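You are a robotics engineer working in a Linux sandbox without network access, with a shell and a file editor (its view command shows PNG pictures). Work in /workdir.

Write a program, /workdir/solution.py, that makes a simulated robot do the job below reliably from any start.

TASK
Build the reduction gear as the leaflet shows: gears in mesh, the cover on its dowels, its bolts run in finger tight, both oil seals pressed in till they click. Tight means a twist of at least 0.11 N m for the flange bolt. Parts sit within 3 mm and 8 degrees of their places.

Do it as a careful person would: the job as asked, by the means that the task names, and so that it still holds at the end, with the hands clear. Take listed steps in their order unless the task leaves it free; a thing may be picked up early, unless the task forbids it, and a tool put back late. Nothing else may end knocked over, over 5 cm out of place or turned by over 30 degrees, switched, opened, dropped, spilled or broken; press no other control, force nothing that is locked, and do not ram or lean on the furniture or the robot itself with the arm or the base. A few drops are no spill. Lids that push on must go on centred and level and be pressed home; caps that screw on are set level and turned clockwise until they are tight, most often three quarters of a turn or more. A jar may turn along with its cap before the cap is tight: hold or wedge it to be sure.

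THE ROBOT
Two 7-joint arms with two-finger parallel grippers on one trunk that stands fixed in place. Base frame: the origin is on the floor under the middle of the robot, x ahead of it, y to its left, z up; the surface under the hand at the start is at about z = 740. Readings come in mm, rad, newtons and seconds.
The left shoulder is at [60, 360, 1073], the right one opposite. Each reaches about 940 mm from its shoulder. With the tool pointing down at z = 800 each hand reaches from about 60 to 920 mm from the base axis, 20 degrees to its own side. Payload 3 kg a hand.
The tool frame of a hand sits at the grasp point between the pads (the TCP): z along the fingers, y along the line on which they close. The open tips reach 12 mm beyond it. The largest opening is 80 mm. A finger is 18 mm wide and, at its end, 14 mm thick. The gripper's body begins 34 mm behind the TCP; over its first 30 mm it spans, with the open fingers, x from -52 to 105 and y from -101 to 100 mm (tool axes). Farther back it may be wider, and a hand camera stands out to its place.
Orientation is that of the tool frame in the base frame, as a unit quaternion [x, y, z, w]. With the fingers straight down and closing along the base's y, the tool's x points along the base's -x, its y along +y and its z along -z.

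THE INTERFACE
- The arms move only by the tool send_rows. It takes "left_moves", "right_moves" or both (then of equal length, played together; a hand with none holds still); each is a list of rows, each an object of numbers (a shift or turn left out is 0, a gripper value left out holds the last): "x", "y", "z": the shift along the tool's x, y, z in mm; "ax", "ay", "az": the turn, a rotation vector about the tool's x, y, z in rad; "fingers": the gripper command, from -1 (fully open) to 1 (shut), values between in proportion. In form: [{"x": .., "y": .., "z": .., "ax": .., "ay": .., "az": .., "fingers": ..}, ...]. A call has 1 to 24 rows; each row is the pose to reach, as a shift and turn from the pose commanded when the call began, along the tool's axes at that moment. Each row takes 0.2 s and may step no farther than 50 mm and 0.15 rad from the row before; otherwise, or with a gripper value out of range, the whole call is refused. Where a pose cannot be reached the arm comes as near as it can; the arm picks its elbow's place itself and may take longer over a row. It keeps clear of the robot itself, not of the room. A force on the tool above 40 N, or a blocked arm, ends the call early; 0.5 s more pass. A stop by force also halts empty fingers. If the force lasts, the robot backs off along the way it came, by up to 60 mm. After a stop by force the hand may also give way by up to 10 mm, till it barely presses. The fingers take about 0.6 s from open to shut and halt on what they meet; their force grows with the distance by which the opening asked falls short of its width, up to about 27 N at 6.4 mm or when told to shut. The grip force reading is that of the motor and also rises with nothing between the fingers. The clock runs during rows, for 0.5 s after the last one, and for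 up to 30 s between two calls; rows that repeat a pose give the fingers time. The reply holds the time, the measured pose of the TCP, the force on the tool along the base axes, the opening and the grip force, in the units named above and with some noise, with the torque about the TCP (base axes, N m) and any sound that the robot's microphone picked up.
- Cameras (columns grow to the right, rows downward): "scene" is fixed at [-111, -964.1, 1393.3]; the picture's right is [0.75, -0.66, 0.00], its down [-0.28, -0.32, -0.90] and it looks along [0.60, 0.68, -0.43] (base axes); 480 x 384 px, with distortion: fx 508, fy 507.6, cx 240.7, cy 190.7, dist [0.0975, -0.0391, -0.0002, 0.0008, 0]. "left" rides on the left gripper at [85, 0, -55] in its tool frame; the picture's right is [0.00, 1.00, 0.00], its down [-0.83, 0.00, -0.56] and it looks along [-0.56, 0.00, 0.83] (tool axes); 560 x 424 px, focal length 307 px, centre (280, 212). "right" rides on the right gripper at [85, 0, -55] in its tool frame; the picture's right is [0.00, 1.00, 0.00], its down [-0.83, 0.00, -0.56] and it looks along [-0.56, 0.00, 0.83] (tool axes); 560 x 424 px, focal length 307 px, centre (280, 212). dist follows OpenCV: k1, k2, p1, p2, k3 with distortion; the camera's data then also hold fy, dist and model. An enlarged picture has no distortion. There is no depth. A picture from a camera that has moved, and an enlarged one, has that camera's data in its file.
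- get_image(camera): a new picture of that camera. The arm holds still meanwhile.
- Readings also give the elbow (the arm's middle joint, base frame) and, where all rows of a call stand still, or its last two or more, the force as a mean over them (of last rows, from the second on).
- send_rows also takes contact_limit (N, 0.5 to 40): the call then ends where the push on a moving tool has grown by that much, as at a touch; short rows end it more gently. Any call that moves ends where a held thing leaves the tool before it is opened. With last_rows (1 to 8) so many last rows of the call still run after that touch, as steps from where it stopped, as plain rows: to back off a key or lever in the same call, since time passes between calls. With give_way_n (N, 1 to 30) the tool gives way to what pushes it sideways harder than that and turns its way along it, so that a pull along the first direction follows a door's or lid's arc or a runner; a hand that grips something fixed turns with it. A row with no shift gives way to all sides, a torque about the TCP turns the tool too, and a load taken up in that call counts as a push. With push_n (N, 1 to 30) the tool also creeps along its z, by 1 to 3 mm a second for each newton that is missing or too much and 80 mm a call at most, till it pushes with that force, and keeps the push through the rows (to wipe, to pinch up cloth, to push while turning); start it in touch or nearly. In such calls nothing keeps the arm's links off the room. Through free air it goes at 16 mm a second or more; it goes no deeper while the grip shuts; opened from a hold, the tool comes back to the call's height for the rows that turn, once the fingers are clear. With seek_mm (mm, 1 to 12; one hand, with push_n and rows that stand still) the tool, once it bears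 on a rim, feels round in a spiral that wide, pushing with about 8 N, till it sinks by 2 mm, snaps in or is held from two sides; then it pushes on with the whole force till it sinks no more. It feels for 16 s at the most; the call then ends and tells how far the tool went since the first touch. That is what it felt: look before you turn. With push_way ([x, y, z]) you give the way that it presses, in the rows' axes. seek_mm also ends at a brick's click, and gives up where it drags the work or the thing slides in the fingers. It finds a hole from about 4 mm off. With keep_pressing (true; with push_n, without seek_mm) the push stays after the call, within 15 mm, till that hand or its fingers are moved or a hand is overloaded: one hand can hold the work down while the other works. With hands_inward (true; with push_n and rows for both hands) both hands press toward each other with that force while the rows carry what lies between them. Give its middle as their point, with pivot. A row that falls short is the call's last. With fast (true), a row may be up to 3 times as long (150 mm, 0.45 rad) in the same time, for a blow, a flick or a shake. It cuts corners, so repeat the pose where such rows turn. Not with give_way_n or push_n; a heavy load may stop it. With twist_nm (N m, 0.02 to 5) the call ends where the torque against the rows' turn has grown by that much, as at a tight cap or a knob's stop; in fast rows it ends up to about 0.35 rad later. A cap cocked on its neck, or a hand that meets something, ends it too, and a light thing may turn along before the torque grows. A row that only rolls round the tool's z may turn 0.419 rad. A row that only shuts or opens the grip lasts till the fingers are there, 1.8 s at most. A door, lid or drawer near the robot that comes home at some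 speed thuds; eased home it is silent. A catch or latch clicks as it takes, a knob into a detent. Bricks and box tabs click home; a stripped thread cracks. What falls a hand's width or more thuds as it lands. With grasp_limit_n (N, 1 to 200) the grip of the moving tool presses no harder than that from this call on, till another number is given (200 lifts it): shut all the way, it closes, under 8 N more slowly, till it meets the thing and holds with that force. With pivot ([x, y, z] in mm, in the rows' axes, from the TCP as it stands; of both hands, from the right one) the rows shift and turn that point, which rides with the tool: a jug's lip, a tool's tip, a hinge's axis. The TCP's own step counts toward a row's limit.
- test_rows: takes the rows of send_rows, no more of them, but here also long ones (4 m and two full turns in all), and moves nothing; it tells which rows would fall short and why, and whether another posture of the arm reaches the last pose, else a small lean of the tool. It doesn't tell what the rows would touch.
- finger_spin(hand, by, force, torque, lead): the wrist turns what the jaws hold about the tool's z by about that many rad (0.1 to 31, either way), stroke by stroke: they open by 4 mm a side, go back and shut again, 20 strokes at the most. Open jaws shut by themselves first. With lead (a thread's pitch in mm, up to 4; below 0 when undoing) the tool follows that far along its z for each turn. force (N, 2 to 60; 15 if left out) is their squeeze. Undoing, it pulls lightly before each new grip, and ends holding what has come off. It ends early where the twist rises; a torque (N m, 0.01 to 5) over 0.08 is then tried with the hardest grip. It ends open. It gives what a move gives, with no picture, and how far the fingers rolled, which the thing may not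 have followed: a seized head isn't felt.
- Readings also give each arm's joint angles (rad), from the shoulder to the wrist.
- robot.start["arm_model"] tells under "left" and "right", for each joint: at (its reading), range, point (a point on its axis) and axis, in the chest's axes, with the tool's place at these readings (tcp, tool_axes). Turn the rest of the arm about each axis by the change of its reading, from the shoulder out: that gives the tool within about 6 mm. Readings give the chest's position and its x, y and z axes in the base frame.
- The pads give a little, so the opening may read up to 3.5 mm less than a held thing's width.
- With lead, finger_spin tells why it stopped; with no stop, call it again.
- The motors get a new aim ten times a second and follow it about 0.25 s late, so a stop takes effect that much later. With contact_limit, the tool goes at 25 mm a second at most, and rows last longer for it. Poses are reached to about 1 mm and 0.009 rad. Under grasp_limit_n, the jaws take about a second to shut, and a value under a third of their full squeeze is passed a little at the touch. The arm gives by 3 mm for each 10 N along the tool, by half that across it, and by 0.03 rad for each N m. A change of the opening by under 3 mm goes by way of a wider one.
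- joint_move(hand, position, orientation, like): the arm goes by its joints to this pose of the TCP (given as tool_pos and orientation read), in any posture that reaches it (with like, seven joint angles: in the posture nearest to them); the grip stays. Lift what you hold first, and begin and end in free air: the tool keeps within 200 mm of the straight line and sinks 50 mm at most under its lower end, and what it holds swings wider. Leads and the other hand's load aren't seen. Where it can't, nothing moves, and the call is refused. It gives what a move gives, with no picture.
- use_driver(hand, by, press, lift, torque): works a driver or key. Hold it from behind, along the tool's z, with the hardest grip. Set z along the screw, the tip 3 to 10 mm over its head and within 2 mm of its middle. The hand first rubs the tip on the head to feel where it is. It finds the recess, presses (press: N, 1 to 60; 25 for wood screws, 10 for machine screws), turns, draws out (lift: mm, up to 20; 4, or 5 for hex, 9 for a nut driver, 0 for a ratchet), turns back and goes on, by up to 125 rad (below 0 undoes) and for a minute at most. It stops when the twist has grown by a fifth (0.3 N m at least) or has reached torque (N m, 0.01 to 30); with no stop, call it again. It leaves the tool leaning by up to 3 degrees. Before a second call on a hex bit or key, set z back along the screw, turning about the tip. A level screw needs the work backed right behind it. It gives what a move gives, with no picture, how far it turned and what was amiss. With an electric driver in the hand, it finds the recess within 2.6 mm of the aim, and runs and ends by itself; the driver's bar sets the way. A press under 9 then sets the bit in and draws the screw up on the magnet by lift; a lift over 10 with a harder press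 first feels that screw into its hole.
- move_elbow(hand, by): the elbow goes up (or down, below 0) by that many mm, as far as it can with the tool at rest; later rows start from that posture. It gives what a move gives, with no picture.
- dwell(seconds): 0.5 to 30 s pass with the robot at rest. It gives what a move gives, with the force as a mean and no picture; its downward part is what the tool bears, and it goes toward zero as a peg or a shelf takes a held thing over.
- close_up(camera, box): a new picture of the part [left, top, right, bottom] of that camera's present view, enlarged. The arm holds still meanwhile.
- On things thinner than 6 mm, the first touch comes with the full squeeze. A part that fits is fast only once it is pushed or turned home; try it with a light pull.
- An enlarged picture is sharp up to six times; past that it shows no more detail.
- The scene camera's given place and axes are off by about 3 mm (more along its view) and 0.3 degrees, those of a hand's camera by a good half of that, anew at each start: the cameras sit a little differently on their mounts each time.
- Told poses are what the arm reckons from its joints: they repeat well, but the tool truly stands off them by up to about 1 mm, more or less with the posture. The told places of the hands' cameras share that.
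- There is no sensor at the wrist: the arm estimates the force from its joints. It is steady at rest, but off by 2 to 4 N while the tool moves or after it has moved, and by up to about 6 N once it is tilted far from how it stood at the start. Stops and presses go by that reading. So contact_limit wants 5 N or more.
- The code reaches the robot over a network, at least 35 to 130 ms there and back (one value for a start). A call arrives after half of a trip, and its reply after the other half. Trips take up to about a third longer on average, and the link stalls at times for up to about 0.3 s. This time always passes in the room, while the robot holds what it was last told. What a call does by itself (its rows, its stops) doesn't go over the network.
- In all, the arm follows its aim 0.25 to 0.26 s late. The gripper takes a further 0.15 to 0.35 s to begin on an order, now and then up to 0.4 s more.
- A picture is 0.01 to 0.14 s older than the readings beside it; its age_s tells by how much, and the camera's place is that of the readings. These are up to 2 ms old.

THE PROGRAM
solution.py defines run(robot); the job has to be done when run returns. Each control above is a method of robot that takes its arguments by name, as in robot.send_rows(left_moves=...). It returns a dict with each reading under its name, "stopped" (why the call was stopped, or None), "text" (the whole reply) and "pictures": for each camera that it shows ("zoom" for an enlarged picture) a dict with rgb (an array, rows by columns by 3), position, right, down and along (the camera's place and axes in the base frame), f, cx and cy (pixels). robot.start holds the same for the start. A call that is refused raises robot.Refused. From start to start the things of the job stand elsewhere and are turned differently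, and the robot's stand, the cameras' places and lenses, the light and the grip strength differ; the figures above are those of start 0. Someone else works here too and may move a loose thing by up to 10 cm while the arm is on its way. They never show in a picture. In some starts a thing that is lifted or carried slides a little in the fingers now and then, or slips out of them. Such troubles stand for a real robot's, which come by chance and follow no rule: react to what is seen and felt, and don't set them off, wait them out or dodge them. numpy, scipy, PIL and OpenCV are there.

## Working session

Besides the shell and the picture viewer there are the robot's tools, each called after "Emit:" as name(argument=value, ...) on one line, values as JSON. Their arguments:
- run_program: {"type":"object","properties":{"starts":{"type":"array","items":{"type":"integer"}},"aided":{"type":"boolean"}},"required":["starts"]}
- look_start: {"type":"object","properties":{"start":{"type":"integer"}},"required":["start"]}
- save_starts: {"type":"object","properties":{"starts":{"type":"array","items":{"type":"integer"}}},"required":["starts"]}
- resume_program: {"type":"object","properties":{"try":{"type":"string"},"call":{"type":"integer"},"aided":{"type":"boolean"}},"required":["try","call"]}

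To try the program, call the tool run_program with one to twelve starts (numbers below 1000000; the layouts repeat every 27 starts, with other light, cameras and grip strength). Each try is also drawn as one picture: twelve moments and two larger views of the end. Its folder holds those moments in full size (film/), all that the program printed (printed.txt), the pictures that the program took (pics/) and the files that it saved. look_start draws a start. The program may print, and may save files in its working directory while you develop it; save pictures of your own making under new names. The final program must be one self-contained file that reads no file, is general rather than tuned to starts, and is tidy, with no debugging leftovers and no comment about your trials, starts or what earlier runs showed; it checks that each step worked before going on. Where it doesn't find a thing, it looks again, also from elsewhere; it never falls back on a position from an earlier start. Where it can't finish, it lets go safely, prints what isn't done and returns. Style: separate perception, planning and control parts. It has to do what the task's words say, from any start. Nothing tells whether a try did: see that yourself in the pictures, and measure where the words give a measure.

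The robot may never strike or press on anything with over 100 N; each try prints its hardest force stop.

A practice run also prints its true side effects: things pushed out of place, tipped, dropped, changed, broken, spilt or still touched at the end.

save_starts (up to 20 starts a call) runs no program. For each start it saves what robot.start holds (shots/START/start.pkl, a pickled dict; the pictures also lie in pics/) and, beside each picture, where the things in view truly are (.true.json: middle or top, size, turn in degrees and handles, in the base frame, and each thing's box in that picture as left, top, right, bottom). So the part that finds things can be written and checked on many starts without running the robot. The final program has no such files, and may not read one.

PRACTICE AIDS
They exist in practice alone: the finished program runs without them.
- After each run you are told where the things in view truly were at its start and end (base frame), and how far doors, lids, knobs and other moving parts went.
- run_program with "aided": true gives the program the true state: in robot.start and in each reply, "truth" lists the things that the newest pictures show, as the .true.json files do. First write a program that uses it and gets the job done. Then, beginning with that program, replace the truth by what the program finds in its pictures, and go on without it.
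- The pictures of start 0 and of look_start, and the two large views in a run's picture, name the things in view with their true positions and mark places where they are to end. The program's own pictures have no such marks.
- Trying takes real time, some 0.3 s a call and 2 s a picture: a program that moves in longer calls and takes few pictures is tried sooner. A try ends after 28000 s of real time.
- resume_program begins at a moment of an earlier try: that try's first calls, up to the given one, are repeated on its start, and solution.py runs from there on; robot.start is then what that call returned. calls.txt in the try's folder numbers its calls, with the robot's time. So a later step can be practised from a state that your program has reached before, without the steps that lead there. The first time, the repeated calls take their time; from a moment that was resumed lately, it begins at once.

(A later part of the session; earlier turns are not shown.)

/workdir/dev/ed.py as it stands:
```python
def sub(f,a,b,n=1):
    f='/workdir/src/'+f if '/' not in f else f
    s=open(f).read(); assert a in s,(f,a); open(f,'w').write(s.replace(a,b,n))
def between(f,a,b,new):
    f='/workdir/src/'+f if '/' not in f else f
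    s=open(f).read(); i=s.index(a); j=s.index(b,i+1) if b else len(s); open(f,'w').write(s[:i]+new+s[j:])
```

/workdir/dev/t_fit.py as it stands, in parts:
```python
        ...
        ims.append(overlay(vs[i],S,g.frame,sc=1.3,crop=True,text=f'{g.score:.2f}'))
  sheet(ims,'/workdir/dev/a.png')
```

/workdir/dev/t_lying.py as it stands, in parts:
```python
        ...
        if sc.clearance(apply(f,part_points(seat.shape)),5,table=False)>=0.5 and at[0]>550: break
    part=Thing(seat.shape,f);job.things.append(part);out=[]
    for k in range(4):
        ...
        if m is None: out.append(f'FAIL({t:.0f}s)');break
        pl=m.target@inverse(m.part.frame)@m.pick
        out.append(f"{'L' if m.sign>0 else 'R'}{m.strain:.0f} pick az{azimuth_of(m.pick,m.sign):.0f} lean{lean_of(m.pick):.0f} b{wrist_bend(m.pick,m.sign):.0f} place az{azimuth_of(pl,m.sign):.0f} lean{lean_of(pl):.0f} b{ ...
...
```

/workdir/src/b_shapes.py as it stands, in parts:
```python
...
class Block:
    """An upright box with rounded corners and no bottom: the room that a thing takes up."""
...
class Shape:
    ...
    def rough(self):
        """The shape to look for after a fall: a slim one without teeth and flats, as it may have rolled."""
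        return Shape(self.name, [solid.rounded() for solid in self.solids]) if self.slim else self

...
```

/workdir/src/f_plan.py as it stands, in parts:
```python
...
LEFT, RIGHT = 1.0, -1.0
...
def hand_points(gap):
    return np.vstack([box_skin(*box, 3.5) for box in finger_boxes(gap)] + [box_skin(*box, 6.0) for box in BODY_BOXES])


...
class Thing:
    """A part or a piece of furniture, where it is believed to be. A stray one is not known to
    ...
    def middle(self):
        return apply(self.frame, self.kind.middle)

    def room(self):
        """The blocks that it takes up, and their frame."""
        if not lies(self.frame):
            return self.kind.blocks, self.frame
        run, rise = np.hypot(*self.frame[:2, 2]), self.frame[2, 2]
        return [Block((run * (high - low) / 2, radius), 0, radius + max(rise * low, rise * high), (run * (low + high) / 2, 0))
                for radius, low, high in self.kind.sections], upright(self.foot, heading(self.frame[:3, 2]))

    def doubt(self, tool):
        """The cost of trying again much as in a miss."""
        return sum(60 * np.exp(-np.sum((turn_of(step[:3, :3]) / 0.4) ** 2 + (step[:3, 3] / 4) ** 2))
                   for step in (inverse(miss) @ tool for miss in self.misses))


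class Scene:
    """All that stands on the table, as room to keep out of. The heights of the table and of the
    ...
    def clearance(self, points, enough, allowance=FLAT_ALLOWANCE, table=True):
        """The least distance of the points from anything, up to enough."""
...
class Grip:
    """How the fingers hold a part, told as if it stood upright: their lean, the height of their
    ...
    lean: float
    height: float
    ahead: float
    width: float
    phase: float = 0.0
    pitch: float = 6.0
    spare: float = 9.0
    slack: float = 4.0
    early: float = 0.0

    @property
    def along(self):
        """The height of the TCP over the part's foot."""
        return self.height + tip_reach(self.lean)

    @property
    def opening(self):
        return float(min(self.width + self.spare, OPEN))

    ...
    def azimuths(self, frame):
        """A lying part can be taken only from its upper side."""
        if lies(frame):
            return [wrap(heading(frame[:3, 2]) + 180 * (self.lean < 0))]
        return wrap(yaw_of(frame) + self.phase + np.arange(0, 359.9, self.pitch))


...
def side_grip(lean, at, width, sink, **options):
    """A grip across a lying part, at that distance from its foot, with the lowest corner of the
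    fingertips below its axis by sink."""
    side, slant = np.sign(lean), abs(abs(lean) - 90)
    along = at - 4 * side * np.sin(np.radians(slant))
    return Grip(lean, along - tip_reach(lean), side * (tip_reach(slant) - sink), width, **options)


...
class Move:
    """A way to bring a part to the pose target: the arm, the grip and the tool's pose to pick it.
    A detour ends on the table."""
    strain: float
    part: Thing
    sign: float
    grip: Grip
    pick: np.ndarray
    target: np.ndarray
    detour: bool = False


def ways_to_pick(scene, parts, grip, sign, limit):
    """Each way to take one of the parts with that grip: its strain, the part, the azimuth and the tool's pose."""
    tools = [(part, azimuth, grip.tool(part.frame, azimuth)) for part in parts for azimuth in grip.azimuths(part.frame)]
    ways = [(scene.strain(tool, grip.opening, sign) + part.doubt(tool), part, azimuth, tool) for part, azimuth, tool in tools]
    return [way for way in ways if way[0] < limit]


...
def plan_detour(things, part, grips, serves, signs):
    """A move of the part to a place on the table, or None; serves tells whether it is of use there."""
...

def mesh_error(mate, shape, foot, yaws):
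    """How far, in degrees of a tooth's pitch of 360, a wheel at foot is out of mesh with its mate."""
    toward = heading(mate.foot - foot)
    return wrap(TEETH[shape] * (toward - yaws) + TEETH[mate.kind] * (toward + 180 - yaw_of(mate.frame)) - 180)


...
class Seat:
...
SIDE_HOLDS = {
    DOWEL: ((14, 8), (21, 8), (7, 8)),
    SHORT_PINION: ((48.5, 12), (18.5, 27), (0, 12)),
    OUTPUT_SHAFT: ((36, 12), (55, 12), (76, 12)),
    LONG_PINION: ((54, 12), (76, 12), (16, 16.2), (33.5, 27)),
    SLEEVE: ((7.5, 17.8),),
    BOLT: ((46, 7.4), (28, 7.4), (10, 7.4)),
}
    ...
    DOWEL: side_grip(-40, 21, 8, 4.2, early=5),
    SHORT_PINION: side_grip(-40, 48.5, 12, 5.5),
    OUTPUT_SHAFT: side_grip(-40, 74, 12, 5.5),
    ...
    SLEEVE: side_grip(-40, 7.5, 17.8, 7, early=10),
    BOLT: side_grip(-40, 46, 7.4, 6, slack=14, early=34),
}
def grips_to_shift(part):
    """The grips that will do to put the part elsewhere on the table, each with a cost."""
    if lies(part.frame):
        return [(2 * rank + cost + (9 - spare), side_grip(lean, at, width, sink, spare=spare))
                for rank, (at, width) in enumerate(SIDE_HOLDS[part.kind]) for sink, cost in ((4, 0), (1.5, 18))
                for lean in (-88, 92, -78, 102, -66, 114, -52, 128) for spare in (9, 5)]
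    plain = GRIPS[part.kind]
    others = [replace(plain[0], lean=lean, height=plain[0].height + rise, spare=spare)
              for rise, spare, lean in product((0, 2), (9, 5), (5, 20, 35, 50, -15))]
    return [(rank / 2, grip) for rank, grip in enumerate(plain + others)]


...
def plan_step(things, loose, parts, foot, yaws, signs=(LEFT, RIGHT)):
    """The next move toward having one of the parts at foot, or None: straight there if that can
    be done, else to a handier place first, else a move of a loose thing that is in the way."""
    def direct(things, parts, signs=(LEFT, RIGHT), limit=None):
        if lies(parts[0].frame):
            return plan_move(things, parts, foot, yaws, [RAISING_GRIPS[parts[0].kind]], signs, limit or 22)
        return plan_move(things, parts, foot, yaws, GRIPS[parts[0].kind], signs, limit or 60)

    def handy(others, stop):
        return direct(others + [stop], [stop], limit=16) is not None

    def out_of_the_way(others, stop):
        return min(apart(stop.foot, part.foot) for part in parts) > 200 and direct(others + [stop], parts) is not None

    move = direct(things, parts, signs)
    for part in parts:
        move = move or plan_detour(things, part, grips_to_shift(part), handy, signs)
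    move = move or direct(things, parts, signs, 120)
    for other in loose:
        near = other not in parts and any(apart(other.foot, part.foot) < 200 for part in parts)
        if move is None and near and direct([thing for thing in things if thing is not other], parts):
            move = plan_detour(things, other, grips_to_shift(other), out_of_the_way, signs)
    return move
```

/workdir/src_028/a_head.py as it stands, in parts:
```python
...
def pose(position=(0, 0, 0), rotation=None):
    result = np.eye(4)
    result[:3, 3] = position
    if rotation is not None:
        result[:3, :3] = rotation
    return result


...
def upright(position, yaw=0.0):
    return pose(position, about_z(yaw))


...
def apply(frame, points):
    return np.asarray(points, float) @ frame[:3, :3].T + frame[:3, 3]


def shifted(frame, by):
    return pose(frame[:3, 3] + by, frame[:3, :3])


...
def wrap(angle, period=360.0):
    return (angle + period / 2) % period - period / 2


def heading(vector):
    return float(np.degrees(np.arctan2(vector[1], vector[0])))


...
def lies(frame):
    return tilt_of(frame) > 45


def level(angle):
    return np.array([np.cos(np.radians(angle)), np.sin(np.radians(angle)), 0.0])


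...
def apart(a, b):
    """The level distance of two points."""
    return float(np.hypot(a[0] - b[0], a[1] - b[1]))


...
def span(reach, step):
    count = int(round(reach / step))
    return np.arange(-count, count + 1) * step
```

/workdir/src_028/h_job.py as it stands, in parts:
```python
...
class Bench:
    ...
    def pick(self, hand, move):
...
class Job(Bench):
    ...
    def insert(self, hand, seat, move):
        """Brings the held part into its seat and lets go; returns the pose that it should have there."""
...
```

```bash
cd /workdir; cat > /tmp/e2.py <<'E'
import sys;sys.path.insert(0,'/workdir/dev')
from ed import *
sub('f_plan.py','side_grip(-40, 48.5, 12, 5.5)','side_grip(-40, 48.5, 12, 5.5, spare=13)')
sub('f_plan.py','side_grip(-40, 46, 7.4, 6, slack=14, early=34)','side_grip(-40, 43, 7.4, 6, spare=19, slack=15, early=36)')
sub('f_plan.py','BOLT: ((46, 7.4), (28, 7.4), (10, 7.4)),','BOLT: ((42, 7.4), (26, 7.4), (10, 7.4)),')
between('f_plan.py','''    """A way to bring a part to the pose target''','def ways_to_pick','''    """A way to bring a part to the pose target: the arm, the grip and the tool's pose to pick it.
    A detour ends on the table; a shove has no grip, and starts with the shut fingers at pick."""
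    strain: float
    part: Thing
    sign: float
    grip: Grip
    pick: np.ndarray
    target: np.ndarray
    detour: bool = False


''')
sub('f_plan.py','def mesh_error','''def plan_shove(things, part, grips, signs):
    """A level push that gets the part to where one of the grips has room, or None."""
    shape, others = part.kind, [thing for thing in things if thing is not part]
    here, around, own = Scene(things), Scene(others), Scene([part])
    core = apply(part.frame, shape.rough.body)
    floor = part.middle[2] - (shape.radius if lies(part.frame) else shape.height / 2)
    room = min(around.clearance(core, 2, table=False), 2) - 0.5

    def starts(angle, sign):
        for quarter, lean, aside, rise in product(range(4), (5, 20, 35), (0, -7, 7), (2, 5, 9)):
            tips = Grip(lean, floor + rise - part.middle[2], 12 * np.sin(np.radians(lean)), 0)
            tool = tips.tool(pose(part.middle + aside * level(angle + 90)), angle + 90 * quarter)
            while (gap := own.clearance(apply(tool, hand_points(0)), 4, table=False)) < 3.9:
                tool = shifted(tool, -max(4 - gap, 1) * level(angle))
            yield here.strain(tool, 0, sign) + part.doubt(tool) + abs(aside) + rise, sign, tool

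    for length, angle in product((16, 32, 48, 64), heading(part.frame[:3, 2]) + np.arange(0, 360, 30)):
        steps = [share * length * level(angle) for share in (0.25, 0.5, 0.75, 1)]
        moved = Thing(shape, shifted(part.frame, steps[-1]))
        if moved.middle[0] < 570 or any(around.clearance(core + step, 2, table=False) < room for step in steps):
            continue
        there = Scene(others + [moved])
        if not any(ways_to_pick(there, [moved], grip, sign, 60 - cost) for cost, grip in grips for sign in (LEFT, RIGHT)):
            continue
        for strain, sign, tool in sorted((start for sign in signs for start in starts(angle, sign)), key=lambda start: start[0]):
            if strain < 90 and all(around.strain(shifted(tool, step + 4 * level(angle)), 0, sign) < 90 for step in steps):
                return Move(strain, part, sign, None, tool, moved.frame)
    return None


def mesh_error''')
between('f_plan.py','''    """The next move toward having''','''    def direct(''','''    """The next move toward having one of the parts at foot, or None: straight there if that can be
    done, else to a handier place first. Failing that, a loose thing in the way is put aside, or
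    the part is pushed into the open."""
''')
sub('f_plan.py','''    move = move or direct(things, parts, signs, 120)
''','''    move = move or direct(things, parts, signs, 120)
    if move is None and parts[0].stray:
        move = plan_detour(things, parts[0], grips_to_shift(parts[0]), lambda _, stop: apart(stop.foot, parts[0].foot) > 40, signs)
''')
sub('f_plan.py','''out_of_the_way, signs)
    return move''','''out_of_the_way, signs)
    return move or plan_shove(things, parts[0], grips_to_shift(parts[0]), signs)''')
E
python /tmp/e2.py; cd dev; python - <<'E'
import sys
from ed import *
sub('/workdir/dev/t_lying.py',"part=Thing(seat.shape,f)","part=Thing(seat.shape,f,stray=True)")
sub('/workdir/dev/t_lying.py',"        pl=m.target","        if m.grip is None: out.append(f'SHOVE {m.strain:.0f} {(m.target-m.part.frame)[:2,3].round()}({t:.0f}s)');m.part.frame=m.target;continue\n        pl=m.target")
E
(timeout 570 python t_lying.py 1 27 > /tmp/p1.txt 2>&1 & timeout 570 python t_lying.py 2 27 > /tmp/p2.txt 2>&1; wait); cat /tmp/p1.txt /tmp/p2.txt | sort -k2,3 | sed 's/ pick / /g; s/ place / > /g; s/\[detour/[/; s/ b[-0-9]*//g'
```

```text
0 farolt [ 623. -388.] -24 R40 az-204 lean12 > az-64 lean12 [olt ->[ 625. -437.]] | R42 az-64 lean50 > az-156 lean-40
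1 farolt [ 732. -284.] -14 SHOVE 24 [-12.  11.](5s) | R38 az-14 lean12 > az-134 lean12 [olt ->[634.  25.]](8s) | L29 az46 lean50 > az140 lean-40
16 farolt [ 691. -307.] -164 R23 az16 lean2 > az-44 lean2 [olt ->[ 680. -339.]] | R41 az-44 lean50 > az-156 lean-40
2 farolt [ 817. -249.] 62 R31 az-118 lean2 > az-78 lean2 [olt ->[ 797. -304.]] | R43 az-78 lean50 > az-156 lean-40
9 farolt [ 789. -161.] 101 R53 az-79 lean2 > az-59 lean2 [olt ->[ 673. -255.]] | R42 az-59 lean50 > az-156 lean-40
9 farolt [ 834. -181.] -11 R23 az-11 lean12 > az29 lean12 [olt ->[ 579. -287.]](4s) | R51 az-151 lean50 > az-156 lean-40
13 input shaft [745. 120.] -88 L35 az92 lean2 > az92 lean2 [ long pinion shaft ->[653. 314.]] | L30 az92 lean50 > az80 lean-40
17 input shaft [889. 334.] -65 FAIL(8s)
19 input shaft [800. 372.] -132 L28 az48 lean2 > az48 lean2 [ long pinion shaft ->[820. 437.]] | L27 az48 lean50 > az80 lean-40
5 input shaft [729. 271.] 109 L30 az109 lean2 > az-31 lean2 [ long pinion shaft ->[572. 382.]](4s) | L35 az149 lean50 > az80 lean-40
6 input shaft [776. 195.] -96 L29 az84 lean2 > az44 lean2 [ long pinion shaft ->[777. 210.]] | L27 az44 lean50 > az80 lean-40
7 input shaft [825. 324.] 75 L27 az75 lean2 > az-25 lean2 [ long pinion shaft ->[570. 424.]](10s) | L35 az155 lean50 > az80 lean-40
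1 left dowel [664. -16.] -77 L35 az103 lean2 > az63 lean2 [ dowel ->[661.  57.]] | L36 az63 lean50 > az108 lean-40
1 left dowel [681. -37.] -10 R39 az-10 lean2 > az-150 lean2 [ dowel ->[667.   7.]] | L34 az30 lean50 > az108 lean-40
16 left dowel [ 615. -148.] 82 R31 az-98 lean24 > az22 lean24 [ dowel ->[623.  50.]](11s) | L35 az22 lean50 > az120 lean-40
2 left dowel [ 696. -128.] -49 SHOVE 7 [ 10. -12.](1s) | R59 az-49 lean12 > az-169 lean12 [ dowel ->[669. -87.]] | L35 az11 lean50 > az92 lean-40
8 left dowel [690. -61.] -93 SHOVE 21 [-7. 14.](2s) | L54 az87 lean2 > az7 lean2 [ dowel ->[669. -43.]] | L37 az7 lean50 > az136 lean-40
9 left dowel [687. -53.] -17 R50 az-17 lean2 > az-137 lean2 [ dowel ->[665.  10.]] | L33 az43 lean50 > az96 lean-40
14 middle shaft [763. 172.] 131 L64 az131 lean2 > az151 lean2 [ short pinion shaft ->[678. 122.]] | R38 az-29 lean50 > az-84 lean-40
17 middle shaft [736. 172.] 89 L39 az89 lean2 > az149 lean2 [ short pinion shaft ->[678. 121.]] | R38 az-31 lean50 > az-84 lean-40
18 middle shaft [751. 139.] -65 L36 az115 lean2 > az115 lean2 [ short pinion shaft ->[644. 204.]] | L36 az115 lean50 > az84 lean-40
3 middle shaft [873. 161.] -71 FAIL(1s)
5 middle shaft [760. 139.] 168 R37 az-12 lean50 > az-84 lean-40
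8 middle shaft [698. 115.] 22 R48 az22 lean2 > az-118 lean2 [ short pinion shaft ->[667. 113.]] | L31 az62 lean50 > az84 lean-40
0 nearolt [ 772. -165.] 105 R28 az-75 lean2 > az-75 lean2 [olt ->[ 799. -259.]] | R25 az-75 lean50 > az-96 lean-40
17 nearolt [ 686. -143.] -28 R40 az-28 lean24 > az-168 lean24 [olt ->[644.   7.]](4s) | L22 az12 lean50 > az92 lean-40
19 nearolt [ 710. -151.] -55 SHOVE 14 [-15.   7.](4s) | R46 az-55 lean2 > az-135 lean2 [olt ->[635. -65.]] | L28 az45 lean50 > az92 lean-40
3 nearolt [ 809. -297.] 113 R24 az-67 lean50 > az-96 lean-40
6 nearolt [ 825. -202.] -38 R33 az-38 lean12 > az-138 lean12 [olt ->[ 636. -112.]](5s) | L32 az42 lean50 > az92 lean-40
9 nearolt [ 717. -147.] -152 FAIL(12s)
0 near dowel [ 690. -114.] -1 R36 az-1 lean2 > az-141 lean2 [ dowel ->[666. -81.]] | L42 az39 lean50 > az128 lean-40
10 near dowel [ 678. -102.] -138 R26 az42 lean2 > az22 lean2 [ dowel ->[668. -85.]] | L41 az22 lean50 > az128 lean-40
13 near dowel [ 727. -154.] -29 SHOVE 12 [14. -8.](2s) | R40 az-29 lean12 > az-149 lean12 [ dowel ->[667. -83.]] | L41 az31 lean50 > az128 lean-40
17 near dowel [678. -26.] 64 R38 az-116 lean24 > az-76 lean24 [ dowel ->[658. -14.]] | R36 az-76 lean50 > az-84 lean-40
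5 near dowel [ 672. -131.] 22 R39 az-158 lean2 > az-38 lean2 [ dowel ->[666. -99.]] | R32 az-38 lean50 > az-84 lean-40
8 near dowel [ 683. -121.] 134 R32 az-46 lean50 > az-84 lean-40
1 output shaft [773. 155.] -47 L46 az-47 lean24 > az-47 lean24 [ output shaft ->[580. 257.]] | L37 az133 lean50 > az92 lean-40
12 output shaft [721. 114.] -137 SHOVE 8 [-12. -11.](3s) | L39 az43 lean38 > az43 lean38 [ output shaft ->[687. 165.]] | L29 az43 lean50 > az92 lean-40
12 output shaft [793. 168.] -65 FAIL(7s)
15 output shaft [862. 157.] 113 FAIL(1s)
2 output shaft [897. 282.] 74 FAIL(3s)
3 output shaft [723. 231.] -16 L40 az164 lean2 > az104 lean2 [ output shaft ->[689. 268.]] | L34 az104 lean50 > az92 lean-40
1 rightolt [ 660. -263.] -27 R23 az-27 lean2 > az33 lean2 [olt ->[ 581. -244.]] | R30 az-147 lean50 > az-76 lean-40
16 rightolt [ 645. -115.] -95 R35 az-95 lean2 > az-115 lean2 [olt ->[670. -13.]] | L35 az65 lean50 > az128 lean-40
16 rightolt [ 699. -124.] 118 FAIL(21s)
4 rightolt [ 696. -183.] -127 R40 az-127 lean2 > az-127 lean2 [olt ->[631. -17.]](6s) | L36 az53 lean50 > az128 lean-40
5 rightolt [ 689. -177.] 51 R39 az-129 lean2 > az-129 lean2 [olt ->[ 633. -252.]] | R28 az-129 lean50 > az-76 lean-40
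7 rightolt [ 850. -209.] -155 R24 az25 lean12 > az-55 lean12 [olt ->[ 675. -299.]] | R21 az-55 lean50 > az-76 lean-40
12 sleeve [ 675. -293.] -76 SHOVE 14 [  8. -31.](1s) | R37 az-76 lean2 > az24 lean2 [ sleeve ->[ 648. -408.]](2s) | R35 az-156 lean50 > az-80 lean-40
17 sleeve [ 970. -344.] -57 FAIL(1s)
18 sleeve [ 994. -429.] 58 FAIL(1s)
5 sleeve [ 777. -225.] 37 R34 az37 lean24 > az-123 lean24 [ sleeve ->[659. -39.]](4s) | L38 az57 lean50 > az92 lean-40
6 sleeve [ 744. -219.] 33 R38 az33 lean12 > az-167 lean12 [ sleeve ->[ 662. -133.]] | L36 az13 lean50 > az92 lean-40
7 sleeve [ 653. -304.] -165 R23 az15 lean2 > az-45 lean2 [ sleeve ->[ 660. -320.]] | R27 az-45 lean50 > az-80 lean-40
```

```bash
cd /workdir; cat > /tmp/e3.py <<'E'
import sys;sys.path.insert(0,'/workdir/dev')
from ed import *
between('f_plan.py','''        return [Block((run *''','''    def doubt''','''        blocks = [Block((run * (high - low) / 2, wide * radius), 0, tall * radius + max(rise * low, rise * high), (run * (low + high) / 2, 0))
                  for radius, low, high in self.kind.sections for wide, tall in ((1.0, 0.5), (0.6, 1.0))]
        return blocks, upright(self.foot, heading(self.frame[:3, 2]))

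''')
sub('f_plan.py','''            return [wrap(heading(frame[:3, 2]) + 180 * (self.lean < 0))]''','''            return wrap(heading(frame[:3, 2]) + 180 * (self.lean < 0) + span(self.roll, 11))''')
sub('f_plan.py','''    early: float = 0.0
''','''    early: float = 0.0
    roll: float = 0.0
''')
sub('f_plan.py','''"""A lying part can be taken only from its upper side."""''','''"""A lying part can be taken only from its upper side, or aside of that by roll."""''')
between('f_plan.py','''        return [(2 * rank + cost''','''    plain =''','''        return [(2 * rank + cost + 2 * (9 - spare) + roll / 3, side_grip(lean, at, width, sink, spare=spare, roll=roll))
                for rank, (at, width) in enumerate(SIDE_HOLDS[part.kind]) for sink, cost in ((4, 0), (1.5, 18))
                for lean in (-86, 94, -76, 104, -65, 115, -52, 128) for spare, roll in ((9, 0), (5, 0), (7, 22))]
''')
between('f_plan.py','''    for length, angle in product((16''','def mesh_error','''    def serves(moved):
        there = Scene(others + [moved])
        return any(ways_to_pick(there, [moved], grip, sign, 50) for cost, grip in grips if cost < 10 for sign in (LEFT, RIGHT))

    fallback = None
    for length, angle in product((16, 32, 48, 64), heading(part.frame[:3, 2]) + np.arange(0, 360, 30)):
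        steps = [share * length * level(angle) for share in (0.25, 0.5, 0.75, 1)]
        moved = Thing(shape, shifted(part.frame, steps[-1]))
        if not 570 < moved.middle[0] < max(part.middle[0], 850) or any(around.clearance(core + step, 2, table=False) < room for step in steps):
            continue
        useful = serves(moved)
        if useful or fallback is None or length <= 32:
            ways = sorted((start for sign in signs for start in starts(angle, sign) if start[0] < 90), key=lambda start: start[0])
            moves = (Move(strain, part, sign, None, tool, moved.frame) for strain, sign, tool in ways
                     if all(around.strain(shifted(tool, step + 4 * level(angle)), 0, sign) < 90 for step in steps))
            move = next(moves, None)
            if move and useful:
                return move
            fallback = move or fallback
    return fallback


''')
E
python /tmp/e3.py; cd dev; (timeout 570 python t_lying.py 1 27 > /tmp/p1.txt 2>&1 & timeout 570 python t_lying.py 2 27 > /tmp/p2.txt 2>&1; wait); cat /tmp/p1.txt /tmp/p2.txt | sort -k2,3 | sed 's/ pick / /g; s/ place / > /g; s/\[detour/[/; s/ b-\?[0-9]\+//g' | grep "FAIL\|SHOVE\|Err\|[0-9][0-9]s)"; cat /tmp/p1.txt /tmp/p2.txt | wc -l
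```

```text
7 input shaft [825. 324.] 75 L27 az75 lean4 > az-25 lean4 [ long pinion shaft ->[570. 424.]](13s) | L35 az155 lean50 > az80 lean-40
16 left dowel [ 615. -148.] 82 R31 az-98 lean25 > az22 lean25 [ dowel ->[623.  50.]](15s) | L35 az22 lean50 > az120 lean-40
2 left dowel [ 696. -128.] -49 SHOVE 12 [ 10. -12.](2s) | R60 az-49 lean25 > az-169 lean25 [ dowel ->[669. -87.]] | L35 az11 lean50 > az92 lean-40
8 left dowel [690. -61.] -93 SHOVE 21 [-7. 14.](9s) | L58 az87 lean4 > az7 lean4 [ dowel ->[669. -43.]] | L37 az7 lean50 > az136 lean-40
3 middle shaft [873. 161.] -71 FAIL(40s)
9 near bolt [ 717. -147.] -152 SHOVE 47 [-16.   1.](24s) | R48 az28 lean25 > az-72 lean25 [ bolt ->[ 621. -168.]](3s) | R25 az-72 lean50 > az-96 lean-40
13 near dowel [ 727. -154.] -29 SHOVE 12 [14. -8.](3s) | R40 az-29 lean14 > az-149 lean14 [ dowel ->[667. -83.]](3s) | L41 az31 lean50 > az128 lean-40
15 output shaft [862. 157.] 113 SHOVE 18 [ -2. -16.](9s) | L96 az113 lean4 > az113 lean4 [ output shaft ->[672. -40.]] | R30 az-67 lean50 > az-80 lean-40
2 output shaft [897. 282.] 74 SHOVE 11 [ -5. -15.](26s) | FAIL(37s)
16 right bolt [ 699. -124.] 118 SHOVE 34 [-30.  57.](30s) | R39 az-62 lean38 > az-62 lean38 [ bolt ->[ 671. -166.]](2s) | R22 az-62 lean50 > az-76 lean-40
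12 sleeve [ 675. -293.] -76 SHOVE 15 [  8. -31.](11s) | R54 az-76 lean4 > az24 lean4 [ sleeve ->[ 648. -408.]](3s) | R35 az-156 lean50 > az-80 lean-40
17 sleeve [ 970. -344.] -57 FAIL(14s)
18 sleeve [ 994. -429.] 58 FAIL(13s)
54
```

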